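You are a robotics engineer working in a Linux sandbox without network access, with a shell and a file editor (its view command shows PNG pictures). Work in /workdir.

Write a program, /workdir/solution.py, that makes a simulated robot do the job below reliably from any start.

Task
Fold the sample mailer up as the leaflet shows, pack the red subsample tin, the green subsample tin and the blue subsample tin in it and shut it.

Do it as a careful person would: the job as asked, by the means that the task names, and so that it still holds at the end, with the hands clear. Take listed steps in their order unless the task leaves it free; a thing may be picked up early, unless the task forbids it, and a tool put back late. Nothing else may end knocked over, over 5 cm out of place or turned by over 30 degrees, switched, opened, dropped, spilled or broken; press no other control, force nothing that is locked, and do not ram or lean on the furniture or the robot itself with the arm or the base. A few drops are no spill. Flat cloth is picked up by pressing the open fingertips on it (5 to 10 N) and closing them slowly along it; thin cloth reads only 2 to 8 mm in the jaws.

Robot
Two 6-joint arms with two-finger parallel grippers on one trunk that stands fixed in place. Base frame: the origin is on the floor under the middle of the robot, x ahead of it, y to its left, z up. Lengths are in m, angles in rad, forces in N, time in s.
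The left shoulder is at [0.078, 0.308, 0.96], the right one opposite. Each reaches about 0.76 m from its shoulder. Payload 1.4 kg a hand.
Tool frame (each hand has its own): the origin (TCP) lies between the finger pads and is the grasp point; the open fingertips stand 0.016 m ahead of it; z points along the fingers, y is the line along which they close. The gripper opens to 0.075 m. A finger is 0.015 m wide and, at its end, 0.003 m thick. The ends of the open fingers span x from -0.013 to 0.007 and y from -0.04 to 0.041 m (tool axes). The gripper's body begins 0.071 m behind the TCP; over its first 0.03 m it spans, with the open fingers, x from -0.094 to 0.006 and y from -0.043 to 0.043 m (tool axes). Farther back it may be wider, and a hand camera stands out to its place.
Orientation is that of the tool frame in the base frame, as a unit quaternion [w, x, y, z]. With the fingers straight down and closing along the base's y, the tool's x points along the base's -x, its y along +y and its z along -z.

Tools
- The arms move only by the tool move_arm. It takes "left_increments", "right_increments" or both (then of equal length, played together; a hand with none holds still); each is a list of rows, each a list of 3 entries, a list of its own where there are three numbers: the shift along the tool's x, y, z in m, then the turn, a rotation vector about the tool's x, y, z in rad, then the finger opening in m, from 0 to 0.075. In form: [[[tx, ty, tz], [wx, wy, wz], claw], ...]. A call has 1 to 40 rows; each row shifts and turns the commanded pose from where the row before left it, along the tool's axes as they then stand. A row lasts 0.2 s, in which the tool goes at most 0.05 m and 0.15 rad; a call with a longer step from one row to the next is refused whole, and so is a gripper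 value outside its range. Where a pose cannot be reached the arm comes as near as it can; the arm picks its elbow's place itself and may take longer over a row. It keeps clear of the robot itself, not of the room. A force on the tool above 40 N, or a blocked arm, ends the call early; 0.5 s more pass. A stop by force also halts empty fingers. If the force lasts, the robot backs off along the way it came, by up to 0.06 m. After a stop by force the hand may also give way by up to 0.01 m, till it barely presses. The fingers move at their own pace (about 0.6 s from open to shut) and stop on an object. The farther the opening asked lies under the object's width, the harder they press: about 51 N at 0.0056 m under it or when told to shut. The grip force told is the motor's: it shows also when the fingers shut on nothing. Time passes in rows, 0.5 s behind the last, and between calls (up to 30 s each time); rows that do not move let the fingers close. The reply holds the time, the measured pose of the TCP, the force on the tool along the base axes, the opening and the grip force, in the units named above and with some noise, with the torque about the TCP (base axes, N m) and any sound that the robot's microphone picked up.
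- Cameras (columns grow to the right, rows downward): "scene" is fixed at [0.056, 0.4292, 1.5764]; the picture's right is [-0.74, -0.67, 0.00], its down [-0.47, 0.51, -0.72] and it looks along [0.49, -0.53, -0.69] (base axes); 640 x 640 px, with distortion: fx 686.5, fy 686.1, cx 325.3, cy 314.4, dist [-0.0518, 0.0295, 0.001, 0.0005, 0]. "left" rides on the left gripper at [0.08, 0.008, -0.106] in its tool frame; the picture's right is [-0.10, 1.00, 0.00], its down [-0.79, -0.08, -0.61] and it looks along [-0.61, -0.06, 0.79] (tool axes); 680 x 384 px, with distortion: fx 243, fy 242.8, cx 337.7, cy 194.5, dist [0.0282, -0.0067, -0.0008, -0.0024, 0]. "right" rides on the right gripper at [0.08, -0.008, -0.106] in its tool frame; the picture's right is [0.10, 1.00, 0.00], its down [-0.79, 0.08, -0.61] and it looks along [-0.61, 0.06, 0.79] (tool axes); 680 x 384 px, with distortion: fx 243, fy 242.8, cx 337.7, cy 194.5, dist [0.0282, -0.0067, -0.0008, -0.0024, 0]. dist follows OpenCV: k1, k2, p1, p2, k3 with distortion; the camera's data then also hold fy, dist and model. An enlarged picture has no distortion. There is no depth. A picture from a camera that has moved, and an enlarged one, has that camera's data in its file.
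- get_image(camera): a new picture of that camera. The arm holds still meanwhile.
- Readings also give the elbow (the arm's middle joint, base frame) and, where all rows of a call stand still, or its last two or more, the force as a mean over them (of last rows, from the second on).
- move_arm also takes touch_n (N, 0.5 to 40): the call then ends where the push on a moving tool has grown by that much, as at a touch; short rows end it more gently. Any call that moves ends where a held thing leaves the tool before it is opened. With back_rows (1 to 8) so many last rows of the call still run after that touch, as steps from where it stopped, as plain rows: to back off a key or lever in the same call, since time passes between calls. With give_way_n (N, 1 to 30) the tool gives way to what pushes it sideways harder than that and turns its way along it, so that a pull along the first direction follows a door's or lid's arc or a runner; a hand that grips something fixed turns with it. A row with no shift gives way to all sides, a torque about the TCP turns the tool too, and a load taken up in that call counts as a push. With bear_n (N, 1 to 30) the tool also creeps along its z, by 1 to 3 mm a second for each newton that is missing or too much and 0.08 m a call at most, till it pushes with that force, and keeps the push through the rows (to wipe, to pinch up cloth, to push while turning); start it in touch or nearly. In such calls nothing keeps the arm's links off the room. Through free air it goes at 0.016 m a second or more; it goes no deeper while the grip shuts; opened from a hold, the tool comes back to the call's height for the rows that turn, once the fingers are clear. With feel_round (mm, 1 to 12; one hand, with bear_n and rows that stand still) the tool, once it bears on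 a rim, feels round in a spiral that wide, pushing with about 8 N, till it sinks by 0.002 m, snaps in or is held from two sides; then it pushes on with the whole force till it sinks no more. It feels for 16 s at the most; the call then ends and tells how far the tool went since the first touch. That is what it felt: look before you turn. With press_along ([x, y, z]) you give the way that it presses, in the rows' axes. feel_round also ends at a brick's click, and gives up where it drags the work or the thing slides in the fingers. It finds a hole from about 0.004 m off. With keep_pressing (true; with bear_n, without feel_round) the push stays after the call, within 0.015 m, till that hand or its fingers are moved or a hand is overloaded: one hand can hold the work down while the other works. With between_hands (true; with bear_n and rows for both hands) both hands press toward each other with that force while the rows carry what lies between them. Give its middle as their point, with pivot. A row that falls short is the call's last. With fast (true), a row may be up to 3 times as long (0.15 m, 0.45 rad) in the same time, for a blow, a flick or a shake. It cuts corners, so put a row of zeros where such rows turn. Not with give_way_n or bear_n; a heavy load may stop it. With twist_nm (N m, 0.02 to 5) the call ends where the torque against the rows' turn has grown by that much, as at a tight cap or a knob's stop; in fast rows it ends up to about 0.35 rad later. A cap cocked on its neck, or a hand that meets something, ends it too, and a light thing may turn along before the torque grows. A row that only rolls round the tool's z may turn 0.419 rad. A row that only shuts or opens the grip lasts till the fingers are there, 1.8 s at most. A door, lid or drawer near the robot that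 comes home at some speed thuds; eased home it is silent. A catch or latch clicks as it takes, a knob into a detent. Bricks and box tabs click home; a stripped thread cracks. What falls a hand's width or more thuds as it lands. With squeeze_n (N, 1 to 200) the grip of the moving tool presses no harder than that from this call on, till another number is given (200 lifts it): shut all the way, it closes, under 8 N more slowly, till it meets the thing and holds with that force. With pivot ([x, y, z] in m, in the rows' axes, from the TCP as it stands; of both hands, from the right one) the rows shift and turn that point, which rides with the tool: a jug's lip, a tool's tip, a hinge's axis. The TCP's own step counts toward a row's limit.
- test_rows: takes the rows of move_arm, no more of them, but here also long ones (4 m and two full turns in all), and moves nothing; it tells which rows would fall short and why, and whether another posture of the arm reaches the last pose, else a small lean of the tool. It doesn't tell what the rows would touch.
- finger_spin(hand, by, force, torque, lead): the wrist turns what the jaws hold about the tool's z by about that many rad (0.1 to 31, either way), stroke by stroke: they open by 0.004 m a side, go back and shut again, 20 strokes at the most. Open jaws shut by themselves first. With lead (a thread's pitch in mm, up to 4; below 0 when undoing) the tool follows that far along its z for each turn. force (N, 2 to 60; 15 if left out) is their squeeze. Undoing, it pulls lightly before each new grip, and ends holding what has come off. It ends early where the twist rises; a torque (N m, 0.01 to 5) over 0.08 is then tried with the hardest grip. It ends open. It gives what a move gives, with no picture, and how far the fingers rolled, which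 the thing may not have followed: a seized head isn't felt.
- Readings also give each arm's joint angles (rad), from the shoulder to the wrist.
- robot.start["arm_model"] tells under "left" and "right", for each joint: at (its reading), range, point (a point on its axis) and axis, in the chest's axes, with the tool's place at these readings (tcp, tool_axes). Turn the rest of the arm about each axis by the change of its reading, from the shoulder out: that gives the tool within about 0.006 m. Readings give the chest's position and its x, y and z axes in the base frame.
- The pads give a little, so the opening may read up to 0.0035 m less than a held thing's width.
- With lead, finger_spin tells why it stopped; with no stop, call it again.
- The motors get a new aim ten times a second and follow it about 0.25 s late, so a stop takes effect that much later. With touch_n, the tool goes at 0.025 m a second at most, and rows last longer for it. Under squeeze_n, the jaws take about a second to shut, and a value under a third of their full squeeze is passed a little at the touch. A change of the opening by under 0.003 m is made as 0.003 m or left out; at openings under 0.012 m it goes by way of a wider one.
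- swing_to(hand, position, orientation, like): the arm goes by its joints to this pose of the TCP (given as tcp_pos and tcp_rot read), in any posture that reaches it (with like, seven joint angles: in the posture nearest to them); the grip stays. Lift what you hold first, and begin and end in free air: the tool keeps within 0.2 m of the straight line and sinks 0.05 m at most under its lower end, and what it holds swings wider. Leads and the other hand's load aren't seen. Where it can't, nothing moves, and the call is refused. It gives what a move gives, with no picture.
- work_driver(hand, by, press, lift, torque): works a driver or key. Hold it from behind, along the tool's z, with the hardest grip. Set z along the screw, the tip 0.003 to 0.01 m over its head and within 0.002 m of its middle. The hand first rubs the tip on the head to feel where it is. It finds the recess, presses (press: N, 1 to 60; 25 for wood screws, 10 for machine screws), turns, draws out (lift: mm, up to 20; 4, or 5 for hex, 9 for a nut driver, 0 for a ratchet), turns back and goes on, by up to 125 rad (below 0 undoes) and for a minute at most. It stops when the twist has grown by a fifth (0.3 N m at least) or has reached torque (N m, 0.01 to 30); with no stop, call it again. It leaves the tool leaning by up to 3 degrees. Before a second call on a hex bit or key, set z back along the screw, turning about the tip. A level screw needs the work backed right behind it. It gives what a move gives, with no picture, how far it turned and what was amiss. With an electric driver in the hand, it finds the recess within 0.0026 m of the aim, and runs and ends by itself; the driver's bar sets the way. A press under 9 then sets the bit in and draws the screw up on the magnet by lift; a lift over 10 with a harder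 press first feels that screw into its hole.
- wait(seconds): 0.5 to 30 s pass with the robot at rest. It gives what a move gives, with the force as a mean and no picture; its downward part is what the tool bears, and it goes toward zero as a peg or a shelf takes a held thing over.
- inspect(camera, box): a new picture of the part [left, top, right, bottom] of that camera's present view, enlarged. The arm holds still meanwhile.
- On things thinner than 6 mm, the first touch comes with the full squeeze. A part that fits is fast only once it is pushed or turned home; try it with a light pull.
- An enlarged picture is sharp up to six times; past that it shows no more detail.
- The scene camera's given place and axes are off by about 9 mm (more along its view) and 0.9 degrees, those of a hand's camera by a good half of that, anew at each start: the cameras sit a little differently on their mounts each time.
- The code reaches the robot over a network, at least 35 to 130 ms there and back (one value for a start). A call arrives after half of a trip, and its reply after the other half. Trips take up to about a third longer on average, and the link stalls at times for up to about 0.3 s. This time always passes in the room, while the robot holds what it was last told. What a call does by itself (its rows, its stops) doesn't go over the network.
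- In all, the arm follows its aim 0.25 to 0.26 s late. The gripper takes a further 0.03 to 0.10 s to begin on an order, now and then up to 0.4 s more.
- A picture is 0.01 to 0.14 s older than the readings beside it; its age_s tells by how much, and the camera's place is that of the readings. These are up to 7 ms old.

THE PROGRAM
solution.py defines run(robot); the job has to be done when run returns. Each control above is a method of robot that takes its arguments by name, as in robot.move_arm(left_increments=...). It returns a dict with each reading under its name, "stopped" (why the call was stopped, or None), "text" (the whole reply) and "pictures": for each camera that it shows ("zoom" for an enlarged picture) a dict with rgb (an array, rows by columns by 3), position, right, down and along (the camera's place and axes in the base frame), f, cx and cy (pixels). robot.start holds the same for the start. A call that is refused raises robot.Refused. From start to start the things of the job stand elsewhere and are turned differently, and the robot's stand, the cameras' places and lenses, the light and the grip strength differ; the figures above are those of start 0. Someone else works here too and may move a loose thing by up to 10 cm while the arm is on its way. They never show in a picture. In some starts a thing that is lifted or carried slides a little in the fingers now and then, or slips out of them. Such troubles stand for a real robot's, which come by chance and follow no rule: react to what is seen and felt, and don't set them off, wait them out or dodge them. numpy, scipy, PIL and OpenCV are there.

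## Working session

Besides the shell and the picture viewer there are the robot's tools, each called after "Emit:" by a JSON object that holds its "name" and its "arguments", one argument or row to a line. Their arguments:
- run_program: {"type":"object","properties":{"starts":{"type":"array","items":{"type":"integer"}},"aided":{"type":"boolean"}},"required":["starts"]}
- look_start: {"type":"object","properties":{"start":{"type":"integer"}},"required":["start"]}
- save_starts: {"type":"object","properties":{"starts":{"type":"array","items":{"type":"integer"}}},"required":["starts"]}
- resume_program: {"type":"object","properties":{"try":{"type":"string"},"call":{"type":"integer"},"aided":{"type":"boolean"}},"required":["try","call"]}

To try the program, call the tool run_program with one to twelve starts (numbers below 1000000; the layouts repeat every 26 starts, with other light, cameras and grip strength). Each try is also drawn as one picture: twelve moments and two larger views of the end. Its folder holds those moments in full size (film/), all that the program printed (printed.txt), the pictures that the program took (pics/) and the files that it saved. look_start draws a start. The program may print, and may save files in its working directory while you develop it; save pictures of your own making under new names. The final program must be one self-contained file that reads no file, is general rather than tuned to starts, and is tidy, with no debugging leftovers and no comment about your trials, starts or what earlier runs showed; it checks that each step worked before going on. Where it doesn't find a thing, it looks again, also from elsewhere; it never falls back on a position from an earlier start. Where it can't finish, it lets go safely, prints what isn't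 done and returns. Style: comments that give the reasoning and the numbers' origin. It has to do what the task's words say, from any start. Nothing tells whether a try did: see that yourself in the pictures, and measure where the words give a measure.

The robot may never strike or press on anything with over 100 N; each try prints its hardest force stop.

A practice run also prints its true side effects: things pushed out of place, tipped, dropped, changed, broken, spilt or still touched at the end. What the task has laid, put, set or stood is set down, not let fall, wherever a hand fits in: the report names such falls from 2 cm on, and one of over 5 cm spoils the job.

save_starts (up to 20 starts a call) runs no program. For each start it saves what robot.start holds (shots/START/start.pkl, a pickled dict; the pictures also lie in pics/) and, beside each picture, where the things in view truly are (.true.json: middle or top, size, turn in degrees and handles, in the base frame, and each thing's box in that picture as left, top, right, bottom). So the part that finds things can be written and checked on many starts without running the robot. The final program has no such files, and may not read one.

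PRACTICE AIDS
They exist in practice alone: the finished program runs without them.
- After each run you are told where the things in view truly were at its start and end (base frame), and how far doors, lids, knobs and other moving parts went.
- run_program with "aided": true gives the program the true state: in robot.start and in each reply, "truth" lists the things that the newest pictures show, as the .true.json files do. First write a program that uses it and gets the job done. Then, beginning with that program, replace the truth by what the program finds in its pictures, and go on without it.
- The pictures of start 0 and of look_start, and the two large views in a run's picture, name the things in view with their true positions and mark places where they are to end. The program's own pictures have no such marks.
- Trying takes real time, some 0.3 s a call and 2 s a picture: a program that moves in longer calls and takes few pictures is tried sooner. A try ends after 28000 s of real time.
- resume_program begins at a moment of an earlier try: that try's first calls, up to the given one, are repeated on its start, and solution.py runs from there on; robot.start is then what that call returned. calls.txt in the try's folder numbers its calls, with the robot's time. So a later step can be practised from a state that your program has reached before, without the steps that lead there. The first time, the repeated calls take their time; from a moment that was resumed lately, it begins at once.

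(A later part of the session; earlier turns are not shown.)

```bash
cd /workdir; cat src/a_arm.py
```

```text
import itertools
import math

import cv2
import numpy as np
from scipy.spatial.transform import Rotation

HANDS = ("left", "right")
OTHER = {"left": "right", "right": "left"}
TABLE = 0.740                        # height of the table top (m)
TIP = 0.016                          # the fingertips stand this far ahead of the TCP (m)
DOWN = np.diag([-1.0, 1.0, -1.0])    # fingers straight down, closing along the base's y
UP = np.array([0.0, 0.0, 1.0])


class Trouble(Exception):
    """A step cannot be done, or did not work."""


class OutOfReach(Trouble):
    """A pose lies beyond the arm's joints. Nothing has moved."""


def turn(vector):
    """Rotation matrix of a rotation vector (rad)."""
    return cv2.Rodrigues(np.asarray(vector, float))[0]


def rot(axis, degrees):
    """Rotation matrix about 'x', 'y', 'z' or a unit vector."""
    axis = np.eye(3)["xyz".index(axis)] if isinstance(axis, str) else np.asarray(axis, float)
    return turn(axis * math.radians(degrees))


def rotvec(matrix):
    return Rotation.from_matrix(matrix).as_rotvec()


def skew(vector):
    """The matrix that takes the cross product with this vector from the left."""
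    x, y, z = vector
    return np.array([[0, -z, y], [z, 0, -x], [-y, x, 0]])


def unit(vector):
    return vector / np.linalg.norm(vector, axis=-1, keepdims=True)


def sin(degrees):
    return math.sin(math.radians(degrees))


def cos(degrees):
    return math.cos(math.radians(degrees))


def wrap(degrees):
    return (degrees + 180) % 360 - 180


# ---------------------------------------------------------------- the arms

# Measured on this type of arm, per joint from the shoulder out.
PLAY = np.array([7.3, 24.0, 18.9, 21.0, 17.0, 16.0]) * 1e-3     # friction leaves a joint this far short (rad)
SAG = np.array([-0.9, 4.4, 0.9, 2.5, -1.3, -2.2]) * 1e-3        # its steady offset from the command (rad)
GAIN = np.array([80.0, 80.0, 80.0, 10.0, 10.0, 10.0])           # motor stiffness (N m / rad)
FLEX = np.radians([0.06, 0.051, 0.073, 0.41, 0.44, 0.4])        # give behind the encoder (rad / N m)
BACKLASH = np.radians([-0.157, -0.112, -0.029, -0.038, -0.093, -0.046])

# What differs anew each time, with its spread: six joint zeros, the camera's
# shift and turn on its mount, and the shift and turn of the arm's foot.
CAL_SPREAD = np.r_[0.02, 0.02, 0.02, 0.07, 0.03, 0.04, [0.008] * 3, [0.008] * 3,
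                   0.015, 0.006, 0.006, 0.006, 0.015, 0.002]


class Aim:
    """Where a hand is to be: the point between its fingertips, its axes, its
    opening, and the force that it is to put on what it touches."""

    def __init__(self, tip, axes, opening, push=(0, 0, 0)):
        self.tip, self.axes, self.opening = np.array(tip, float), axes, opening
        self.push = np.array(push, float)

    def but(self, **changes):
        return Aim(**{**vars(self), **changes})

    def shifted(self, by):
        return self.but(tip=self.tip + by)

    def drawn_back(self, distance):
        return self.shifted(-distance * self.axes[:, 2])

    def toward(self, other, share):
        return Aim(self.tip + share * (other.tip - self.tip),
                   self.axes @ turn(share * rotvec(self.axes.T @ other.axes)),
                   self.opening + share * (other.opening - self.opening),
                   self.push + share * (other.push - self.push))


class Arm:
    """One arm: its kinematics as read, and the corrections that give its true pose."""

    JOINTS = [0, 1, 3, 4, 5, 6]     # the third entry of the readings is a fixed dummy

    def __init__(self, start, hand):
        self.hand = hand
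        self.side = 1 if hand == "right" else -1
        model = start["arm_model"][hand]
        chest, origin = np.array(start["chest axes"], float).T, np.array(start["chest position"])
        self.zero = np.array(model["at"])[self.JOINTS]
        self.low, self.high = np.array(model["range"])[self.JOINTS].T
        self.points = np.array(model["point"])[self.JOINTS] @ chest.T + origin
        self.joint_axes = unit(np.array(model["axis"])[self.JOINTS] @ chest.T)
        self.tcp0 = chest @ model["tcp"] + origin
        self.axes0 = Rotation.from_matrix(chest @ np.array(model["tool_axes"]).T).as_matrix()
        self.foot = self.points[0]
        self.cal = np.zeros(18)
        self.lead = np.zeros(6)     # side of its play on which each joint lies, -1 to 1
        self.load = np.zeros(6)     # joint torques that the intended push takes
        self.extra = np.zeros(6)    # further torques, learnt from how far the hand lags
        self.read(start)
        self.rest_here(self.width)

    def chain(self, q):
        """TCP, tool axes, Jacobian and joint points of the ideal arm."""
        R, shift = np.eye(3), np.zeros(3)
        axes, points = np.empty((6, 3)), np.empty((6, 3))
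        for i in range(6):
            axes[i], points[i] = R @ self.joint_axes[i], R @ self.points[i] + shift
            R = R @ turn(self.joint_axes[i] * (q[i] - self.zero[i]))
            shift = points[i] - R @ self.points[i]
        tcp = R @ self.tcp0 + shift
        return tcp, R @ self.axes0, np.vstack([np.cross(axes, tcp - points).T, axes.T]), points

    def solve(self, tcp, axes, q, bounds=(-np.inf, np.inf)):
        """Joint angles of the ideal arm for a pose, starting from q, and the miss (m, degrees).

        Where a joint is at its bound, the fingertips keep their place and the hand leans.
        """
        q, (low, high) = np.clip(q, *bounds), bounds
        for _ in range(40):
            at, now, jacobian, _ = self.chain(q)
            error = np.r_[tcp - at + TIP * (axes - now)[:, 2], 0.02 * rotvec(axes @ now.T)]
            jacobian = np.r_[jacobian[:3] - skew(TIP * now[:, 2]) @ jacobian[3:], 0.02 * jacobian[3:]]
            for _ in range(3):
                step = np.linalg.solve(jacobian.T @ jacobian + 1e-6 * np.eye(6), jacobian.T @ error)
                stuck = (q <= low) & (step < 0) | (q >= high) & (step > 0)
                if not stuck.any():
                    break
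                jacobian[:, stuck] = 0
            if np.abs(step).max() < 3e-5:
                break
            q = np.clip(q + step * min(1, 0.3 / np.abs(step).max()), low, high)
        return q, np.linalg.norm(error[:3]), math.degrees(np.linalg.norm(error[3:]) / 0.02)

    def bend(self, q):
        """True minus read joint angles: zeros, backlash, and flex under weight and push."""
        tcp, axes, jacobian, points = self.chain(q)
        centres = np.array([points[1], points[1:3].mean(0), points[2:4].mean(0), points[4], points[5],
                            tcp + axes @ [-0.035, 0, -0.09]])
        mass = np.array([0, 1.2, 1.0, 0.4, 0.4, 0.7])       # rough link masses (kg)
        moment = np.cumsum((mass[:, None] * centres)[::-1], 0)[::-1] - np.cumsum(mass[::-1])[::-1, None] * points
        weight = (np.cross(moment, -9.81 * UP) * jacobian[3:].T).sum(1)
        return self.cal[:6] + BACKLASH * self.lead + FLEX * (weight - self.load)

    def place(self, q_true):
        """True fingertip point and tool axes for true joint angles."""
        tcp, axes, _, _ = self.chain(q_true)
        tilt = turn(self.cal[15:])
        return tilt @ (tcp + TIP * axes[:, 2] - self.foot) + self.foot + self.cal[12:15], tilt @ axes

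    def posture(self, aim, q, margin=0.04, lean=12):
        """Read joint angles that truly bring the hand to an aim, if need be leaning by so many degrees."""
        back = turn(-self.cal[15:])
        axes = back @ aim.axes
        tcp = back @ (aim.tip - self.foot - self.cal[12:15]) + self.foot - TIP * axes[:, 2]
        low = self.low + margin
        low[2] = 0.41 + margin      # near a straight elbow the motors read their own friction as a force stop
        bend = self.bend(q)
        q, miss, self.leant = self.solve(tcp, axes, q + bend, (low + bend, self.high - margin + bend))
        if miss > 0.0015 or self.leant > lean:
            raise OutOfReach(f"the {self.hand} hand cannot reach {np.round(aim.tip, 3)}")
        return q - self.bend(q)

    def reaches(self, aims, margin=0.06):
        q = self.q
        try:
            for aim in aims:
                q = self.posture(aim, q, margin, lean=0.5)
        except OutOfReach:
            return False
        return True

    def pose_in(self, reply):
        w, x, y, z = reply[self.hand + "_tcp_rot"]
        return np.array(reply[self.hand + "_tcp_pos"]), Rotation.from_quat([x, y, z, w]).as_matrix()

    def read(self, reply):
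        self.read_pose = self.pose_in(reply)
        self.q_read = self.solve(*self.read_pose, np.array(reply[self.hand + "_joint angles"])[self.JOINTS])[0]
        self.width = reply[self.hand + "_gripper_width"]
        self.grip = reply[self.hand + "_gripper_force"]
        self.force = np.array(reply[self.hand + "_ft_force"])
        self.tip, self.axes = self.place(self.q_read + self.bend(self.q_read))

    def rest_here(self, opening):
        """Take the present pose as command and aim, as the robot does after a stop."""
        self.command, self.q = self.read_pose, self.q_read.copy()
        self.aim = Aim(self.tip, self.axes, opening)

    def command_for(self, aim):
        """The pose to command so that the soft joints come to rest at the aim.

        Each joint is led by its play in the direction in which it moves, and
        by the deflection that the wanted push takes.
        """
        q = self.posture(aim, self.q)
        _, axes, jacobian, points = self.chain(q)
        self.lead = np.clip(self.lead + (q - self.q) * 8 / PLAY, -1, 1)
        self.load = jacobian.T @ np.r_[aim.push, np.cross(TIP * axes[:, 2], aim.push)] + self.extra
        self.load *= min(1, 0.135 / max(np.abs(self.load / GAIN).max(), 1e-9))     # more lag reads as a blocked arm
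        self.q, self.aim = q, aim
        self.play = PLAY.copy()     # the shoulder's friction grows with the reach
        self.play[1] += 0.058 * (np.linalg.norm((points[5] - points[1])[:2]) - 0.35)
        return self.chain(q + self.lead * self.play - SAG + self.load / GAIN)[:2]

    def effort(self, torques):
        """The force at the fingertips that joint torques stand for (N)."""
        return np.linalg.lstsq(self.chain(self.q)[2].T, torques, rcond=1e-3)[0][:3]

    def learn(self, most):
        """Lean on harder by what the hand lags, up to a force of most newtons."""
        self.extra = self.extra + 0.8 * GAIN * (self.q - self.q_read)
        self.extra *= min(1, most / max(np.linalg.norm(self.effort(self.extra)), 1e-6))

    def nudge(self):
        """A command that takes the joints that stuck short of the aim the rest of the way."""
        error = self.q - self.q_read
        way = np.sign(error)
        centre = self.q - SAG + self.load / GAIN
        now = self.solve(*self.command, self.q)[0]
        held = way * (now - centre + error)
        new = np.where(np.abs(error) > np.r_[1, 1, 1, 3, 3, 5] * 1e-3,
                       centre + way * np.maximum(0.9 * self.play, held), now)
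        self.lead = np.clip((new - centre) / self.play, -1, 1)
        return self.chain(new)[:2]


class Rig:
    """Moves both arms through aims given in true coordinates."""

    def __init__(self, robot):
        self.robot = robot
        self.arms = {hand: Arm(robot.start, hand) for hand in HANDS}
        self.clicks = 0

    def send(self, poses, **options):
        """Play commanded poses (per hand a list of TCP, axes, opening). Returns why it stopped, or None."""
        rows, ends = {hand: [] for hand in poses}, {hand: [] for hand in poses}
        now = {hand: self.arms[hand].command for hand in poses}
        for step in zip(*poses.values()):
            step = dict(zip(poses, step))
            spin = {hand: rotvec(now[hand][1].T @ step[hand][1]) for hand in poses}
            parts = max(math.ceil(max(np.linalg.norm(step[hand][0] - now[hand][0]) / 0.049,
                                      np.linalg.norm(spin[hand]) / 0.148, 1)) for hand in poses)
            for hand, (tcp, _, opening) in step.items():
                shift = (tcp - now[hand][0]) / parts
                for _ in range(parts):
                    at, axes = now[hand]
                    rows[hand].append([(axes.T @ shift).tolist(), (spin[hand] / parts).tolist(),
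                                       float(np.clip(opening, 0, 0.075))])
                    now[hand] = at + shift, axes @ turn(spin[hand] / parts)
                    ends[hand].append(now[hand])
        for first in range(0, len(next(iter(rows.values()))), 40):
            reply = self.robot.move_arm(**{hand + "_increments": rows[hand][first:first + 40] for hand in rows},
                                        **options)
            for hand in rows:
                self.arms[hand].command = ends[hand][first:first + 40][-1]
            for arm in self.arms.values():
                arm.read(reply)
            self.clicks += str(reply.get("heard")).count("click")
            if any("out of reach" in key for key in reply):
                for arm in self.arms.values():
                    arm.rest_here(arm.aim.opening)
                raise Trouble("an arm fell short of its way")
            if reply["stopped"]:
                # Any stop makes both arms let up, so the one that only held on has to bear down again.
                holding = {hand: arm.aim for hand, arm in self.arms.items() if hand not in rows and arm.aim.push.any()}
                for arm in self.arms.values():
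                    arm.rest_here(arm.aim.opening)
                if "left the tool" not in reply["stopped"]:
                    raise Trouble(reply["stopped"])
                if holding:
                    self.move(holding)
                return reply["stopped"]
        return None

    def move(self, paths, step=0.03, swing=0.12, hold=0, leaning=False, **options):
        """Go through each hand's aims in straight lines, the hands in step."""
        paths = {hand: path if isinstance(path, list) else [path] for hand, path in paths.items()}
        before = {hand: dict(vars(self.arms[hand])) for hand in paths}
        poses = {hand: [] for hand in paths}
        try:
            for i in range(max(map(len, paths.values()))):
                legs = {hand: (self.arms[hand].aim, path[min(i, len(path) - 1)]) for hand, path in paths.items()}
                count = max(math.ceil(max(np.linalg.norm(b.tip - a.tip) / step,
                                          np.linalg.norm(rotvec(a.axes.T @ b.axes)) / swing,
                                          np.linalg.norm(b.push - a.push) / 2.5, 1) - 1e-6) for a, b in legs.values())
                for hand, (a, b) in legs.items():
                    for k in range(1, count + 1):
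                        aim = a.toward(b, k / count)
                        if not leaning:
                            self.arms[hand].extra = before[hand]["extra"] * (1 - k / count) * (i == 0)
                        poses[hand].append(self.arms[hand].command_for(aim) + (aim.opening,))
        except OutOfReach:
            for hand in paths:
                vars(self.arms[hand]).update(before[hand])
            raise
        return self.send({hand: path + path[-1:] * hold for hand, path in poses.items()}, **options)

    def follow(self, hand, path, most=6.0, within=0.006, **options):
        """Keep a hand to a path against an uncertain load: sideways it gives 8 mm for each newton."""
        arm = self.arms[hand]
        for aim in path:
            for _ in range(3):
                stop = self.move({hand: aim}, leaning=True, **options)
                if stop:
                    return stop
                miss = np.linalg.norm(arm.tip - aim.tip)
                arm.learn(most)
                if miss < within:
                    break
        return None

    def crank(self, hand, path, first, last, lead=10.0, most=4.0, **options):
        """Swing a flap along path(angle), never aiming more than lead degrees ahead of the hand.

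        A soft arm that aims far ahead cuts the corner and slips off the flap.
        Returns the angle that the hand has got to.
        """
        arm = self.arms[hand]
        angles = np.arange(first, last + lead, 2.0)
        tips = np.array([path(angle).tip for angle in angles])
        now, stalled = first, 0
        while now < last - 3 and stalled < 5:
            if self.move({hand: path(min(now + lead, last))}, step=0.008, leaning=True, **options):
                break
            arm.learn(most)
            reached = angles[np.linalg.norm(tips - arm.tip, axis=1).argmin()]
            now, stalled = max(now, reached), 0 if reached > now else stalled + 1
        return now

    def travel(self, goals, hold=0):
        """Go to far aims through free air, joint by joint, which never runs into a joint's end."""
        paths = {}
        ends = {hand: self.arms[hand].posture(goal, self.arms[hand].q) for hand, goal in goals.items()}
        count = max(math.ceil(np.abs((ends[hand] - self.arms[hand].q) / [0.1, 0.1, 0.12, 0.13, 0.12, 0.12]).max())
                    for hand in goals)
        for hand, goal in goals.items():
            arm = self.arms[hand]
            between = [arm.q + (ends[hand] - arm.q) * k / count for k in range(1, count)]
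            paths[hand] = [Aim(*arm.place(q + arm.bend(q)), goal.opening) for q in between] + [goal]
        return self.move(paths, step=0.1, swing=0.3, hold=hold)

    def jaws(self, hand, opening, rows=3, **options):
        """Work the fingers and leave the arm's command as it is."""
        arm = self.arms[hand]
        arm.aim = arm.aim.but(opening=opening)
        return self.send({hand: [arm.command + (opening,)] * rows}, **options)

    def settle(self, *hands):
        """Take up what friction has left of the way to the aim, to about a millimetre."""
        for _ in range(2):
            arms = [self.arms[hand] for hand in hands]
            poses = {arm.hand: [arm.nudge() + (arm.aim.opening,)] for arm in arms
                     if np.linalg.norm(arm.tip - arm.aim.tip) > 0.001}
            if poses:
                self.send(poses)
```

```bash
cd /workdir; cat src/b_cal.py src/c_mailer.py src/d_see.py
```

```text
# ---------------------------------------------------------------- pictures

class View:
    """A picture with its camera's place and axes (columns: right, down, along)."""

    def __init__(self, picture):
        self.picture = picture
        self.rgb = cv2.GaussianBlur(picture["rgb"].astype(np.float32), (0, 0), 0.7)
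        self.place = np.array(picture["position"], float)
        self.axes = Rotation.from_matrix(np.array([picture[k] for k in ("right", "down", "along")]).T).as_matrix()

    def project(self, points, place=None, axes=None):
        """Pixels of points, and whether the picture shows them."""
        pic = self.picture
        local = (points - (self.place if place is None else place)) @ (self.axes if axes is None else axes)
        ahead = local[..., 2] > 0.45 * np.linalg.norm(local, axis=-1)     # the lens model holds to 63 degrees
        x, y = (local[..., i] / np.where(ahead, local[..., 2], 1) for i in (0, 1))
        k1, k2, p1, p2, k3 = pic.get("dist", (0, 0, 0, 0, 0))
        r2 = x * x + y * y
        gain = 1 + r2 * (k1 + r2 * (k2 + r2 * k3))
        x, y = x * gain + 2 * p1 * x * y + p2 * (r2 + 2 * x * x), y * gain + p1 * (r2 + 2 * y * y) + 2 * p2 * x * y
        pixels = np.stack([pic["cx"] + pic["f"] * x, pic["cy"] + pic.get("fy", pic["f"]) * y], -1)
        inside = ((pixels > 3) & (pixels < np.array(self.rgb.shape[1::-1]) - 4)).all(-1)
        return pixels, ahead & inside

    def sample(self, pixels):
        pixels = pixels.astype(np.float32)
        return cv2.remap(self.rgb, pixels[..., 0], pixels[..., 1], cv2.INTER_LINEAR, borderMode=cv2.BORDER_REPLICATE)


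# Straight cut edges of the flat blank's right half (mm), card on their left hand.
FLAT_EDGES = [[(10.7, -109.3), (90, -109.3)],
              [(91, -107.3), (112.5, -105.7), (136.7, -91.5), (136.7, -58.5)],
              [(137, -52.7), (151.8, -52.7)], [(153, -48.5), (213.7, -46), (213.7, -10)],
              [(213.7, 10), (213.7, 46), (153, 48.5)], [(151.8, 52.7), (137, 52.7)],
              [(136.7, 58.5), (136.7, 91.5), (112.5, 105.7), (100, 106.6)],
              [(106.4, 123.6), (115.4, 132.1), (130.2, 154.2), (130.2, 185.7), (83, 201.7)],
              [(76.7, 210), (76.7, 238)], [(55, 260), (0, 260)],
              [(84, -11), (84, 11)], [(88.7, 11), (88.7, -11)]]
CARD = 0.0028       # thickness of the card (m)


def edge_points(lines, spacing=4.0):
    """Points along polylines and their mirror images, with the outward normals (mm)."""
    points, normals = [], []
    for line in lines:
        for a, b in zip(np.array(line[:-1], float), np.array(line[1:], float)):
            length, along = np.linalg.norm(b - a), unit(b - a)
            count = max(1, int((length - 3) / spacing))
            for share in (np.arange(count) + 0.5) / count:
                points.append(a + along * (1.5 + share * (length - 3)))
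                normals.append((along[1], -along[0]))
    return [np.r_[a, np.array(a) * [-1, 1]] for a in (points, normals)]


def locate_camera(view, centre, yaw, guess=None, reaches=(24, 16, 10, 6, 4, 3, 3)):
    """Correct a camera's pose until the flat blank's edges lie on those in its picture.

    Returns the shift and turn, their information matrix and the count of edge points that agree.
    """
    points, normals = edge_points(FLAT_EDGES)
    frame = rot("z", yaw)
    points = np.c_[points / 1000, np.full(len(points), CARD)] @ frame.T + centre
    normals = np.c_[normals, np.zeros(len(normals))] @ frame.T
    x = np.zeros(6) if guess is None else guess.copy()
    prior = np.diag(np.r_[[0.02] * 3, [0.08] * 3] ** -2.0)

    def shown(where, x):
        return view.project(where, view.place + x[:3], turn(x[3:]) @ view.axes)

    for reach in reaches:
        # Where the cut face shows, the edge is as vague as that face is wide.
        sight = view.place + x[:3] - points
        face = np.clip((sight * normals).sum(1) / sight[:, 2], 0, 9)
        where = points - np.outer(face > 0, UP * CARD / 2)
        pixels, good = shown(where, x)
        tangent = unit(shown(where + 1e-4 * np.cross(UP, normals), x)[0] - pixels + 1e-12)
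        across = tangent[:, ::-1] * [1, -1]
        scale = ((shown(where + 1e-3 * normals, x)[0] - pixels) * across).sum(1)
        across *= np.sign(scale)[:, None]
        offsets = np.arange(-reach - 2, reach + 2.01, 0.5)
        colour = view.sample(pixels[:, None] + offsets[:, None] * across[:, None])
        bright, brown = colour.sum(2), colour[..., 0] - colour[..., 2]
        hand = (bright < 150) & (brown < 0.07 * bright + 3)
        hand = cv2.dilate(hand.astype(np.uint8), np.ones((1, 11))) > 0
        fall = (brown[:, :-4] - brown[:, 4:]) * ~hand[:, 2:-2] * (brown > 0.1 * bright)[:, :-4]
        fall = fall * np.exp(-0.5 * (offsets[2:-2] / (1.2 * reach)) ** 2)
        peak, each = fall[:, 1:-1].argmax(1) + 1, np.arange(len(fall))
        a, b, c = (fall[each, peak + i] for i in (-1, 0, 1))
        found = offsets[2:-2][peak] + 0.25 * (a - c) / np.minimum(a - 2 * b + c, -1e-6)
        good &= (b > 10) & (b >= a) & (b >= c)
        jacobian = np.stack([((shown(where, x + d)[0] - pixels) * across).sum(1) for d in np.eye(6) * 1e-5], 1) / 1e-5
        sigma = np.hypot(0.3, 0.7 * face * np.abs(scale))
        coarse, change = reach / 4 * (reach > 3), np.zeros(6)
        for _ in range(8):
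            miss = found - jacobian @ change
            weight = 0.3 * good / (sigma ** 2 + coarse ** 2 / 2) / (1 + (miss / np.hypot(2 * sigma, coarse)) ** 2) ** 2
            information = jacobian.T @ (jacobian * weight[:, None])
            change = np.linalg.solve(information + prior, jacobian.T @ (weight * found) - prior @ x)
        x += change
    return x, information + prior, int((good & (np.abs(found - jacobian @ change) < 2.5 * sigma)).sum())


class Sight:
    """A hand camera's picture with the state of its arm. Given points, it is enlarged to frame them."""

    def __init__(self, robot, arm, points=None):
        self.arm, self.q = arm, arm.q_read + arm.bend(arm.q_read) - arm.cal[:6]
        if points is None:
            self.adopt(robot.get_image(camera=arm.hand)["pictures"][arm.hand], *arm.read_pose)
            return
        # The first picture tells how the camera sits on the hand, and so where the points will show.
        self.adopt(robot.start["pictures"][arm.hand], *arm.pose_in(robot.start))
        pixels, shown = self.view.project(points)
        size = np.array(self.view.rgb.shape[1::-1])
        first, last = (pixels[shown].min(0), pixels[shown].max(0)) if shown.any() else (0 * size, size)
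        half = np.clip(((last - first) / size).max() + 0.04, 0.2, 0.99) * size / 2
        middle = np.clip((first + last) / 2, half, size - 1 - half)
        reply = robot.inspect(camera=arm.hand, box=np.r_[middle - half, middle + half].astype(int).tolist())
        self.adopt(reply["pictures"]["zoom"], *arm.read_pose)

    def adopt(self, picture, tcp, axes):
        self.view = View(picture)
        self.mount = axes.T @ (self.view.place - tcp) - [0, 0, TIP], axes.T @ self.view.axes
        self.update()

    def update(self):
        """Put the view where the arm's present calibration says it was."""
        cal = self.arm.cal
        self.tip, axes = self.arm.place(self.q + cal[:6])
        self.view.place = self.tip + axes @ (self.mount[0] + cal[6:9])
        self.view.axes = axes @ turn(cal[9:12]) @ self.mount[1]


def calibration_slopes(arm, q, mount):
    """How the camera's pose, taken about the fingertips, changes with the 18 calibration values."""
    tcp, axes, jacobian, _ = arm.chain(q)
    slopes = np.zeros((6, 18))
    slopes[:, :6] = jacobian
    slopes[:3, :6] -= skew(TIP * axes[:, 2]) @ jacobian[3:]
    slopes[:3, 6:9] = slopes[3:, 9:12] = axes
    slopes[:3, 9:12] = skew(axes @ mount) @ axes
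    slopes[:3, 12:15] = slopes[3:, 15:] = np.eye(3)
    slopes[:3, 15:] = -skew(tcp + TIP * axes[:, 2] - arm.foot)
    return slopes


POSE_NOISE = np.r_[[0.0005] * 3, [0.0017] * 3]      # what the arm model leaves unexplained (m, rad)


def calibrate(arms, batches):
    """Fit both arms' calibration and the blank's poses to camera poses measured against the blank.

    Each batch is a dict of the blank's centre and yaw while it lay still, and the sights of it.
    """
    size = 36 + 3 * len(batches)
    prior = np.r_[CAL_SPREAD, CAL_SPREAD, [0.05, 0.05, 0.2] * len(batches)] ** -2.0
    for _ in range(6):
        normal = np.diag(prior)
        right_side = -prior * np.r_[arms["left"].cal, arms["right"].cal, np.zeros(size - 36)]
        for number, batch in enumerate(batches):
            frame = rot("z", batch["yaw"])
            for sight in batch["sights"]:
                sight.update()
                arm, lever = sight.arm, sight.tip - sight.view.place
                spin = rotvec(frame @ sight.seen[1] @ sight.view.axes.T)
                miss = np.r_[frame @ sight.seen[0] + batch["centre"] - sight.view.place + np.cross(spin, lever), spin]
                slopes = np.zeros((6, size))
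                first = 18 * HANDS.index(arm.hand)
                slopes[:, first:first + 18] = calibration_slopes(arm, sight.q + arm.cal[:6], sight.mount[0])
                first = 36 + 3 * number
                slopes[0, first] = slopes[1, first + 1] = slopes[5, first + 2] = -1
                slopes[:3, first + 2] = -np.cross(UP, sight.tip - batch["centre"])
                carry = np.block([[np.eye(3), -skew(lever)], [np.zeros((3, 3)), np.eye(3)]])
                weight = np.linalg.inv(carry @ sight.spread @ carry.T + np.diag(POSE_NOISE ** 2))
                sight.miss = math.sqrt(miss @ weight @ miss / 6)
                weight /= 1 + (sight.miss / 3) ** 2
                normal += slopes.T @ weight @ slopes
                right_side += slopes.T @ weight @ miss
        change = np.linalg.solve(normal, right_side)
        arms["left"].cal += change[:18]
        arms["right"].cal += change[18:36]
        for batch, (dx, dy, spin) in zip(batches, change[36:].reshape(-1, 3)):
            batch["centre"] = batch["centre"] + [dx, dy, 0]
            batch["yaw"] += math.degrees(spin)
    for arm in arms.values():
        arm.tip, arm.axes = arm.place(arm.q_read + arm.bend(arm.q_read))
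        arm.aim = Aim(*arm.place(arm.q + arm.bend(arm.q)), arm.aim.opening)


def measure_against_blank(sight, batch):
    """Add a sight to the batch if the flat blank's outline is found in it."""
    guesses = [np.zeros(6)] + [np.r_[0, 0, 0, 0.06 * axis] for axis in np.r_[np.eye(3), -np.eye(3)]]
    x, information, count = max((locate_camera(sight.view, batch["centre"], batch["yaw"], guess)
                                 for guess in guesses), key=lambda fit: fit[2])
    if count < 70:
        return False
    frame = rot("z", batch["yaw"])
    sight.seen = frame.T @ (sight.view.place + x[:3] - batch["centre"]), frame.T @ turn(x[3:]) @ sight.view.axes
    sight.spread = np.linalg.inv(information)
    batch["sights"].append(sight)
    return True


CAMERA_AT = np.array([0.08, 0, -0.122])     # the hand camera, from the fingertips, in tool axes (m)
CAMERA_LOOKS = np.array([-0.61, 0, 0.79])


def calibration_aims(arm, target, count, taken, lowest):
    """Poses that look at the target and between them tell most about the arm's calibration."""
    random = np.random.default_rng(len(taken))
    candidates = []
    for _ in range(600):
        axes = (rot("x", arm.side * random.uniform(-10, 45)) @ rot("y", random.uniform(-35, 25))
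                @ rot("z", arm.side * random.uniform(-50, 120)) @ DOWN)
        looks = axes @ CAMERA_LOOKS
        if looks[2] > -0.5:
            continue
        camera = target + np.r_[random.uniform(-0.09, 0.09, 2), 0] - looks * random.uniform(0.2, 0.36)
        aim = Aim(camera - axes @ CAMERA_AT, axes, 0.0)
        # Stay ahead of the robot's own shelf, above the tins and on this arm's side.
        if not (TABLE + lowest < aim.tip[2] < TABLE + lowest + 0.1 and camera[2] > TABLE + 0.1
                and camera[0] > 0.25 and aim.tip[0] > 0.25 and arm.side * aim.tip[1] < 0.08
                and max(camera[1], aim.tip[1]) < 0.34):
            continue
        try:
            q = arm.posture(aim, arm.q, 0.12, lean=0.5)
        except OutOfReach:
            continue
        candidates.append((aim, q, calibration_slopes(arm, q, CAMERA_AT) / POSE_NOISE[:, None]))
        if len(candidates) == 60:
            break
    known = np.diag(CAL_SPREAD ** -2.0)
    for q in taken:
        slopes = calibration_slopes(arm, q, CAMERA_AT) / POSE_NOISE[:, None]
        known += slopes.T @ slopes
    chosen = []
    while candidates and len(chosen) < count:
        chosen.append(candidates.pop(int(np.argmax([np.linalg.slogdet(known + s.T @ s)[1] for _, _, s in candidates]))))
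        known += chosen[-1][2].T @ chosen[-1][2]
    return [aim for aim, q, _ in sorted(chosen, key=lambda candidate: arm.side * -candidate[1][5])]


# ---------------------------------------------------------------- the mailer

def mirrored(half):
    return half + [(-u, v) for u, v in reversed(half)]


EAR = [(90, 54.5), (132.5, 54.5), (136.7, 58.5), (136.7, 91.5), (112.5, 105.7), (90, 107.3)]

# The blank as measured flat (mm): u runs along the front wall, v toward the lid.
# Each panel: its parent, the way it extends from its crease, the crease's place that way, its outline.
PANELS = {
    "base": (None, (0, 0), 0, mirrored([(93.2, -51.5), (93.2, 51.5)])),
    "front": ("base", (0, -1), 51.5, mirrored([(90, -109.3), (90, -51.5)])),
    "back": ("base", (0, 1), 51.5, mirrored([(90, 51.5), (90, 109.4)])),
    "lid": ("back", (0, 1), 109.4, mirrored([(81.7, 109.4), (81.7, 209.2)])),
    "tuck": ("lid", (0, 1), 209.2, mirrored([(76.7, 209.2), (76.7, 238), (73.8, 249), (65.7, 257), (55, 260)])),
}
for _hand, _side in (("right", 1), ("left", -1)):
    for _name, _parent, _crease, _outline in (
            ("front ear", "front", 90, [(u, -v) for u, v in reversed(EAR)]),
            ("back ear", "back", 90, EAR),
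            ("outer", "base", 93.2, [(93.2, -51.5), (101, -52.7), (151.3, -52.7), (151.3, 52.7), (101, 52.7), (93.2, 51.5)]),
            ("top", f"{_hand} outer", 151.3, [(151.3, -48.5), (158, -48.3), (158, 48.3), (151.3, 48.5)]),
            ("inner", f"{_hand} top", 158, [(158, -48.3), (213.7, -46), (213.7, 46), (158, 48.3)]),
            ("wing", "lid", 81.7, [(81.7, 111.5), (92, 114), (106.4, 123.6), (115.4, 132.1), (130.2, 154.2),
                                   (130.2, 185.7), (81.7, 202)])):
        PANELS[f"{_hand} {_name}"] = (_parent, (_side, 0), _crease, [(_side * u, v) for u, v in _outline[::_side]])


MIDDLE = np.array([0, 48, 0])       # the flat blank turns in the least room about this point (mm)


def within(outline, points, margin=0.0):
    """Which points (mm) lie in a convex, anticlockwise outline, at least margin from its edge."""
    corners = np.array(outline, float)
    along = unit(np.roll(corners, -1, 0) - corners)
    offset = points[..., None, :2] - corners
    return (along[:, 0] * offset[..., 1] - along[:, 1] * offset[..., 0]).min(-1) > margin


class Mailer:
    """The mailer's pose on the table and the angle of each crease (degrees, 0 is flat)."""

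    def __init__(self, centre, yaw, angles=()):
        self.centre, self.yaw = np.array(centre, float), yaw
        self.angles = {**dict.fromkeys(PANELS, 0.0), **dict(angles)}
        self.axes = rot("z", yaw)
        self.frames = {}

    def folded(self, angles):
        return Mailer(self.centre, self.yaw, {**self.angles, **angles})

    def placed(self, other):
        """The same folds where the other one stands."""
        return Mailer(other.centre, other.yaw, self.angles)

    def toward(self, other, share):
        """Part of the way to another pose, turning about the flat blank's middle."""
        yaw = self.yaw + share * wrap(other.yaw - self.yaw)
        middle = self.at(*MIDDLE) + share * (other.at(*MIDDLE) - self.at(*MIDDLE))
        return Mailer(middle - rot("z", yaw) @ MIDDLE / 1000, yaw, self.angles)

    def corners(self):
        return np.array([self.on(name, *corner) for name in PANELS for corner in PANELS[name][3]])

    def rolled(self, hand):
        """The angle through which a side's inner wall has gone in all."""
        return sum(self.angles[f"{hand} {part}"] for part in ("outer", "top", "inner"))

    def at(self, u, v, z):
        """A point given in mm from the middle of the base, z from the table."""
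        return self.centre + self.axes @ [u, v, z] / 1000

    def frame(self, name):
        """Axes and origin that take a panel's flat coordinates to where it now is."""
        if name not in self.frames:
            parent, way, crease, _ = PANELS[name]
            if parent is None:
                self.frames[name] = self.axes, self.centre + UP * CARD / 2
            else:
                axes, origin = self.frame(parent)
                way = np.array([*way, 0.0])
                fold = rot(np.cross(way, UP), self.angles[name])
                self.frames[name] = axes @ fold, origin + axes @ (way - fold @ way) * crease / 1000
        return self.frames[name]

    def on(self, name, u, v, z=0.0):
        """A point of a panel; z (mm) counts from the card's middle toward the box's inside."""
        axes, origin = self.frame(name)
        return origin + axes @ [u, v, z] / 1000

    def flat(self, name, points):
        """Points in a panel's flat coordinates (mm)."""
        axes, origin = self.frame(name)
        return (points - origin) @ axes * 1000

    def normal(self, name):
        """The way in which a panel folds further."""
        return self.frame(name)[0][:, 2]

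    def hand(self, spin=0, lean_u=0, lean_v=0):
        """Tool axes. Unspun, the camera is toward the front wall and the jaws close along u;
        spun by 90 it is toward +u. The hand's body then leans toward +u and toward +v."""
        return self.axes @ rot("x", -lean_v) @ rot("y", lean_u) @ rot("z", spin + 90) @ DOWN


def finger_edges(opening=0.0, length=50):
    """Points on the outer edges of both fingers, from the point between the tips, in tool axes (m)."""
    back = np.arange(0, length + 1, 1.0)
    thick = np.interp(back, (0, 20, 40, 55), (2.5, 7, 12.5, 22)) + opening * 500
    wide = np.interp(back, (0, 40, 60), (-6, -40, -94))
    return np.concatenate([np.c_[x + 0 * back, side * thick, -back] for x in (6, wide) for side in (1, -1)]) / 1000


def touching(mailer, name, u, v, axes, force=0.0, drag=(0, 0), also=()):
    """The aim at which shut fingers, their tip behind (u, v), just bear on a panel's outer face."""
    frame = mailer.frame(name)[0]
    tip = mailer.on(name, u, v)
    points = mailer.flat(name, tip + finger_edges() @ axes.T)
    over = np.any([within(PANELS[panel][3], points) for panel in (name, *also)], 0)
    return Aim(tip - frame[:, 2] * (points[over, 2].max() / 1000 + CARD / 2), axes, 0.0, frame @ [*drag, force])


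COLOURS = ("red", "green", "blue")
```

```bash
cd /workdir; sed -n 1,330p src/e_hands.py
```

```text
# ---------------------------------------------------------------- folding
#
# Card springs back. Measured on this mailer, a crease that was bent to 38, 75, 108, 136 and 160
# degrees comes to rest at 13, 32, 54, 69 and 84, and some 9 degrees further if it was held there for
# five seconds. So every fold is overbent. A long crease takes up to 0.25 N m while the whole mailer
# slides under 0.2 N, so one hand always holds it down. The hands' leans and spins in the tables
# below lie midway in the corridors where they clear the card, the table and each other.

def jaw_line(axes, way):
    """The direction from the middle of the jaws to the finger that lies more to this way."""
    return axes[:, 1] * np.sign(axes[:, 1] @ way)


def fork(mailer, axes, depth, push, u, opening):
    """The aim that has the near one of two open fingers depth mm under the front wall's edge."""
    tip = mailer.on("front", u, -109.3, -1.4) + depth / 1000 * axes[:, 2]
    lowest = TABLE + 0.003 + 0.006 * abs(axes[2, 0]) + 0.0025 * abs(axes[2, 1])
    tip -= axes[:, 2] * max(0, lowest - tip[2]) / -axes[2, 2]
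    return Aim(tip + jaw_line(axes, mailer.axes[:, 1]) * opening / 2, axes, opening, push)


def astride(mailer, side, point, lean_u, lean_v, opening, finger, push=(0, 0, 0)):
    """The aim that has the outer (1) or inner (-1) finger at a point of a side flap."""
    axes = mailer.hand(0, side * lean_u, lean_v)
    return Aim(point - finger * jaw_line(axes, side * mailer.axes[:, 0]) * opening / 2, axes, opening, push)


class Folder:
    """The two hands' moves on the mailer. Each starts and ends where the hands can see it."""

    def __init__(self, robot):
        self.robot, self.rig = robot, Rig(robot)
        self.arms = self.rig.arms
        self.home = Mailer([0.40, -0.03, TABLE], -90)   # where the mailer is to stand
        self.mailer = None                              # how it was last seen
        self.holder = None                              # the hand that holds it down
        self.latched = set()

    # -- looking and holding

    def station(self, hand):
        side, square = self.arms[hand].side, Mailer(self.home.centre, -90)
        return Aim(square.at(side * 225, -50, 170), square.hand(side * 45, -side * 8), 0.02)

    def stand_back(self, *hands):
        goals = {hand: self.station(hand) for hand in hands
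                 if np.linalg.norm(self.arms[hand].aim.tip - self.station(hand).tip) > 0.002}
        if goals:
            self.rig.travel(goals, hold=1)

    def look(self, expected=(), stay=()):
        """Measure the mailer anew. The angles just worked on are sought widely about the expected ones."""
        self.stand_back(*(hand for hand in HANDS if hand != self.holder and hand not in stay))
        guess = self.mailer.folded(dict(expected))
        views = [Sight(self.robot, arm, guess.corners()).view for arm in self.arms.values()]
        self.mailer = self.measure(views, guess, dict(expected))
        return self.mailer

    def press_down(self, hand, u, v, lean_u, lean_v, opening, force):
        """Pin the flat card to the table with the fingertips."""
        mailer, axes = self.mailer, self.mailer.hand(90 * self.arms[hand].side, lean_u, lean_v)
        touch = Aim(mailer.at(u, v, 2.8 + 6 * abs(axes[2, 0]) + 2.5 * abs(axes[2, 1])), axes, opening)
        self.rig.travel({hand: touch.shifted(0.06 * UP)})
        self.rig.move({hand: touch.shifted(0.007 * UP)}, step=0.008)
        self.rig.settle(hand)
        self.rig.move({hand: [touch, touch.but(push=-force * UP)]}, step=0.005)
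        self.holder = hand
        return self.look()

    def lift_holder(self, *path, step=0.02):
        hand, self.holder = self.holder, None
        eased = self.arms[hand].aim.but(push=(0, 0, 0))
        self.rig.move({hand: [eased, eased.shifted(0.007 * UP), *path]}, step=step)

    def hold_wall(self, hand, upright=88):
        """Pinch the front wall, stand it up, draw the mailer home and press the wall on the table."""
        if self.holder == hand:
            return self.mailer
        if self.holder:
            self.let_go()
            self.look({"front": self.mailer.angles["front"] - 30 * (not self.latched)})
        side, mailer = self.arms[hand].side, self.mailer

        def pinch(angle, opening=0.0, force=0, height=35, place=mailer):
            axes = rot(place.axes[:, 0], 90 - angle) @ place.hand(side * 90, side * 28)
            return Aim(place.folded({"front": angle}).on("front", side * 62, -51.5 - height), axes, opening, -force * UP)

        angle = mailer.angles["front"]
        self.rig.travel({hand: pinch(angle, 0.03, height=80).shifted(0.035 * UP)})
        self.rig.move({hand: [pinch(angle, 0.03, height=65), pinch(angle, 0.03)]})
        self.rig.settle(hand)
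        self.rig.move({hand: pinch(angle)}, hold=4, squeeze_n=200)
        self.holder = hand
        if np.linalg.norm(mailer.centre - self.home.centre) > 0.008 or abs(mailer.yaw - self.home.yaw) > 3:
            self.rig.move({hand: pinch(angle, place=self.home)}, step=0.01, swing=0.04)
            self.mailer = mailer.placed(self.home)
        self.rig.move({hand: [pinch(to, force=force, place=self.mailer) for to, force in
                              ((angle, 4), ((angle + upright) / 2, 8), (upright, 10), (upright, 18))]}, swing=0.06)
        return self.look({"front": upright})

    def let_go(self):
        hand, self.holder = self.holder, None
        eased = self.arms[hand].aim.but(push=(0, 0, 0))
        opened = eased.but(opening=0.025)
        self.rig.move({hand: eased})
        self.rig.move({hand: opened}, hold=1)
        self.rig.move({hand: [opened.shifted(0.05 * UP),
                              opened.shifted(self.mailer.axes @ [0.12 * self.arms[hand].side, -0.03, 0.07])]})

    def back_off(self):
        """After a mishap, take all load off, open the fingers and draw both hands out the way they point."""
        self.holder = None
        for hand, arm in self.arms.items():
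            if np.linalg.norm(arm.tip - self.station(hand).tip) > 0.02:
                here = Aim(arm.tip, arm.axes, min(max(arm.width + 0.012, 0.025), 0.075))
                for aim in (here, here.drawn_back(0.025), here.drawn_back(0.06)):
                    try:
                        self.rig.move({hand: aim}, hold=1, squeeze_n=200)
                    except Trouble:
                        pass

    # -- the flat blank

    def slide(self, goal):
        """Press the open fingertips on the blank and take it as far toward a pose as one stroke can."""
        mailer = self.mailer
        strokes = []
        for share, v, spin, hand in itertools.product((1, 0.6, 0.3), (48, 0, 100), range(0, 360, 30), HANDS):
            end = mailer.toward(goal, share)
            first = Aim(mailer.at(0, v, 2.8), mailer.hand(spin), 0.075)
            turning = [Aim(end.at(0, v, 2.8), mailer.toward(end, part).hand(spin), 0.075) for part in np.linspace(0, 1, 7)]
            cost = 10 * (1 - share) + (v != 48) + max(aim.axes[0, 0] for aim in turning)    # camera toward the robot
            if min(first.tip[0], turning[0].tip[0]) > self.edge + 0.045:
                strokes.append((cost, hand, first, turning, end))
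        for _, hand, first, turning, end in sorted(strokes, key=lambda stroke: stroke[0]):
            if self.arms[hand].reaches([first.shifted(0.05 * UP), first, *turning], 0.1):
                break
        else:
            raise Trouble("the blank lies out of reach")

        def pressing(aim, *forces):
            return [aim.but(push=-force * UP) for force in forces]

        self.rig.travel({hand: first.shifted(0.05 * UP)})
        self.rig.move({hand: first.shifted(0.007 * UP)}, step=0.01)
        self.rig.settle(hand)
        self.rig.move({hand: pressing(first, 0, 5)}, step=0.005)
        # The hand trails while it presses, and catches up, with the blank, as it eases off.
        self.rig.move({hand: pressing(turning[0], 5, 4, 3, 2, 1.5, 1, 1)}, step=0.02)
        # Only under a firm push do both fingertips bear, so that the blank turns with them.
        self.rig.move({hand: pressing(turning[0], 18) + [aim.but(push=-18 * UP) for aim in turning[1:]]
                       + pressing(turning[-1], 0) + [turning[-1].shifted(height * UP) for height in (0.01, 0.05)]},
                      swing=0.1)
        self.mailer = end

    def pry(self, hand, heel, way, spin, span, top, late_force):
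        """Stand a flat flap's edge off the table, so that a finger fits under it.

        One finger pins the card beside the crease, the other bears on the flap's cut
        edge, and the hand tips back over the first.
        """
        mailer = self.mailer
        way, upright = mailer.axes @ [*way, 0.0], mailer.hand(spin)
        toe, wide = np.sign(upright[:, 1] @ way), span + 8

        def aim(lean, force=0, z=2.8, span=span, opening=wide):
            axes = rot(np.cross(way, UP), lean) @ upright
            tip = mailer.at(*heel, z + 2.5 * max(0, sin(lean))) + toe * span / 2000 * axes[:, 1]
            return Aim(tip, axes, opening / 1000, -force * UP)

        level = -2.3    # the outer finger stands on the table, a card's thickness lower
        self.rig.travel({hand: aim(level, z=50, span=wide)})
        self.rig.move({hand: aim(level, z=12, span=wide)})
        self.rig.settle(hand)
        self.rig.move({hand: [aim(level, span=wide), aim(level, 18, span=wide)]}, step=0.005)
        self.rig.move({hand: aim(level, 18, opening=0)}, hold=5, squeeze_n=12)
        self.rig.move({hand: [aim(20, 18, span=span - 4, opening=0),
                              aim(top, late_force, span=span - 4, opening=0)]}, swing=0.05)
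        self.rig.move({hand: aim(top, late_force, span=span - 4)}, hold=3, squeeze_n=200)
        self.rig.move({hand: [aim(top, z=3, span=wide), aim(top / 2, z=30, span=wide), aim(0, z=60, span=wide)]})

    def pry_side(self, hand):
        side = self.arms[hand].side
        self.pry(hand, (side * 157, -24), (side, 0), 0, 58, 38, 11)
        self.look({f"{hand} inner": 12})

    def pry_front(self):
        self.pry("right", (35, -42), (0, -1), 90, 67, 22, 18)
        self.look({"front": 7})

    def crack_back(self):
        """Pin the back wall and lift the base by its front wall, which leaves the back wall at 30 degrees."""
        mailer = self.press_down("left", -45, 85, -22, 0, 0.03, 20)
        across, back = mailer.axes[:, 0], mailer.axes[:, 1]
        axes, hinge = mailer.hand(90, 8, -25), mailer.at(0, 51.5, 1.4)

        def lift(angle, front, effort=1):
            tilted, tilt = mailer.folded({"front": front}), rot(across, -angle)
            tilted.frames["base"] = tilt @ mailer.axes, hinge + tilt @ (mailer.at(0, 0, 1.4) - hinge)
            edge = tilted.on("front", 65, -109.3)
            inward = unit(mailer.at(65, 51.5, 0) - edge)
            push = np.interp(angle, (25, 60), (2.5, 0.8)) * inward + np.interp(angle, (10, 30), (2.2, 1.2)) * np.cross(across, inward)
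            return fork(tilted, axes, min(16, ((edge[2] - TABLE) * 1000 - 2) / 0.9), effort * push, 65, 0.04)

        front = mailer.angles["front"]
        under = lift(0, front, 0)
        before = under.shifted(-0.012 * back)
        self.rig.travel({"right": before.shifted(0.05 * UP)})
        self.rig.move({"right": before.shifted(0.006 * UP)})
        self.rig.settle("right")
        self.rig.move({"right": [before, under, under.but(push=2.5 * back)]}, step=0.004)
        self.rig.move({"right": [lift(0, angle) for angle in (front + 4, max(front + 5, 15), max(front + 6, 22))]}, step=0.006)
        self.rig.move({"right": [lift(angle, 22) for angle in (3, 10, 20, 30, 40, 50, 60, 72)]}, step=0.01)
        out = lift(30, front, 0)
        self.rig.move({"right": [lift(72, 20, 0), lift(50, 15, 0), out, out.shifted(-0.025 * back),
                                 out.shifted(0.05 * UP - 0.025 * back)]}, step=0.02)
        self.stand_back("right")
        self.lift_holder(self.arms["left"].aim.but(tip=mailer.at(-45, 50, 72), push=(0, 0, 0)), step=0.01)
        self.look({"back": 30, "front": 10})

    # -- front and back wall

    def raise_front(self):
        """Hook a finger under the front wall and swing it to 104 degrees; it comes to rest at 50."""
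        mailer = self.press_down("left", -38, 24, -22, 0, 0.036, 22)
        back, first, opening = mailer.axes[:, 1], mailer.angles["front"], 0.026

        def swing(angle, effort=1):
            bent = mailer.folded({"front": angle})
            room = bent.on("front", 40, -109.3)[0] - 0.225      # between the hand's camera and the robot's shelf
            axes = mailer.hand(90, np.interp(angle, (40, 90), (12, 28)), -np.interp(room, (0.04, 0.085), (20, 40)))
            push = effort * bent.frame("front")[0] @ [0, np.interp(angle, (20, 50), (1.5, 0)),
                                                      np.interp(angle, (first, first + 10, first + 40), (1.5, 3.5, 3.2))]
            at_edge = fork(bent, axes, np.interp(angle, (10, 50), (8, 10)), push, 40, opening)
            on_face = Aim(bent.on("front", 40, -99.5, -1.4) + jaw_line(axes, back) * opening / 2, axes, opening, push)
            return at_edge.toward(on_face, np.interp(angle, (40, 55), (0, 1)))

        under = swing(first, 0)
        before = under.shifted(-0.014 * back)
        self.rig.travel({"right": before.shifted(0.07 * UP)})
        self.rig.move({"right": before.shifted(0.006 * UP)})
        self.rig.settle("right")
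        self.rig.move({"right": [before, under, under.but(push=1.5 * back)]}, step=0.004)
        if self.rig.crank("right", swing, first, 50) > 40:
            self.rig.crank("right", swing, 50, 104, lead=16)
            self.rig.move({"right": [swing(angle, 0) for angle in (90, 70, 55)]}, step=0.015)
        out = swing(40, 0)
        self.rig.move({"right": [out, out.shifted(-0.015 * back), out.shifted(0.04 * UP - 0.015 * back)]}, step=0.015)
        self.lift_holder(self.arms["left"].aim.but(push=(0, 0, 0)).shifted(0.07 * UP))
        self.look({"front": 50})

    def raise_back(self):
        """Swing the back wall over by the lid's right wing and press it flat, so that it rests upright."""
        mailer = self.press_down("left", -30, 0, -18, -7, 0.0, 20)
        across, back = mailer.axes[:, 0], mailer.axes[:, 1]
        angles = (30, 42, 54, 66, 78, 89, 110, 150)

        def by_wing(angle, opening=0.0, moment=0.17, down=None):
            # The wing is pinched 126 mm from the crease. Past upright the hand also keeps the mailer down.
            sweep = np.interp(angle, angles, (-5, 3, 10, 20, 32, 35, 35, 35))
            wing = np.interp(angle, angles, (28, 26, 22, 15, 5, -3, -6, -22))
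            bent = mailer.folded({"back": angle, "right wing": wing})
            push = (bent.normal("back") * moment / 0.126 if down is None else
                    -down * UP - back * (moment / 0.126 + down * cos(angle)) / sin(angle))
            axes = rot(across, angle - 90) @ rot(UP, -wing) @ mailer.hand(90, 90 - sweep)
            return Aim(bent.on("right wing", 94, 177.5), axes, opening, push)

        first = mailer.angles["back"]
        pinch = by_wing(first, 0.046, 0)
        round_it = pinch.shifted(-np.interp(first, (30, 70), (0.013, 0)) * mailer.normal("back"))
        self.rig.travel({"right": round_it.shifted(0.05 * across + 0.06 * UP)})
        self.rig.move({"right": round_it.shifted(0.05 * across)})
        self.rig.settle("right")
        self.rig.move({"right": round_it}, step=0.01)
        self.rig.move({"right": pinch.but(opening=0.02)})
        self.rig.move({"right": pinch.but(opening=0)}, squeeze_n=10, hold=4)
        self.rig.follow("right", [by_wing(angle) for angle in angles[1:6] if angle > first + 4], step=0.012, most=2)
        self.rig.move({"right": by_wing(89)}, squeeze_n=200, hold=3, leaning=True)
        self.rig.move({"right": by_wing(89, down=10)}, leaning=True)
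        self.lift_holder(*(Aim(mailer.at(*place), mailer.hand(-90, *lean), 0) for place, lean in (
            ((-40, -10, 70), (-18, -10)), ((-200, -40, 90), (-18, -5)), ((-215, 40, 110), (-15, 8)))), step=0.03)
        self.rig.move({"right": [by_wing(angle, 0, moment, down) for angle, down, moment in (
            (98, 10, 0.18), (108, 8, 0.19), (120, 6, 0.19), (140, 4.5, 0.24))]}, step=0.008, leaning=True)
        seen = self.look({"back": 135, "right wing": -15}, stay=HANDS)
        if seen.angles["back"] < 115:
            raise Trouble("the back wall did not come over")

        def on_wall(angle, force=0, gap=0):
            tip = seen.folded({"back": angle}).on("back", -45, 96.5, -1.4 - gap) + 0.003 * UP
            return Aim(tip, seen.hand(-90, -25, 3), 0, -force * (UP + back * np.interp(angle, (130, 150), (0.27, 0.05))))

        near = on_wall(134, gap=8)
        way_in = [near.shifted(0.04 * UP + 0.01 * back - 0.1 * across), near.shifted(0.02 * UP + 0.01 * back), near]
        self.rig.move({"left": way_in})
        self.rig.move({"left": [on_wall(136), on_wall(140, 7)]}, step=0.005)
        for angle, force in ((150, 13), (157, 18), (163, 22)):
            self.rig.move({"left": on_wall(angle, force), "right": by_wing(150, 0, 0.08, 1.5)}, step=0.004)
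        self.robot.wait(seconds=8)
        self.rig.move({"left": [on_wall(152, 6), on_wall(140, 4)],
                       "right": [by_wing(146, 0, 0.1, 2), by_wing(138, 0, 0.15, 3)]}, step=0.006)
        self.rig.move({"left": [on_wall(136), *way_in[::-1], Aim(seen.at(-240, 20, 110), seen.hand(-90, -20), 0)]}, step=0.02)
        self.rig.move({"right": [by_wing(angle, 0, moment, down) for angle, down, moment in (
            (134, 3, 0.16), (120, 5, 0.12), (105, 7, 0.06), (94, 7, 0), (94, 0, 0))]}, step=0.012)
        opened = by_wing(94, 0.04, 0)
        self.rig.move({"right": opened}, hold=2)
        out = opened.drawn_back(0.04)
        self.rig.move({"right": [out, out.shifted(0.06 * across - 0.03 * back)]})
        self.look({"back": 91, "right wing": 0, "left back ear": -20, "right back ear": -20})

    def poke_back(self, hand):
        """The back wall rests anywhere in a band of ten degrees: nudge it to the band's inner end."""
        mailer, side = self.hold_wall(OTHER[hand]), self.arms[hand].side

        def behind(angle, force=0.0, gap=0):
            bent = mailer.folded({"back": angle})
            axes = rot(mailer.axes[:, 0], angle - 90) @ mailer.hand(side * 90, side * 58)
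            return Aim(bent.on("lid", side * 92, 163.5, 18.6 - gap), axes, 0.04, force * bent.normal("back"))

        near = behind(mailer.angles["back"], gap=15)
        self.rig.travel({hand: near.drawn_back(0.06)})
        self.rig.move({hand: near})
        self.rig.follow(hand, [behind(97, 0.8)], step=0.008, most=1)
        self.rig.move({hand: behind(84, gap=4)}, step=0.008)
        self.rig.move({hand: behind(84, gap=4).drawn_back(0.06)})
        self.look({"back": 90})

    # -- ears and sides
```

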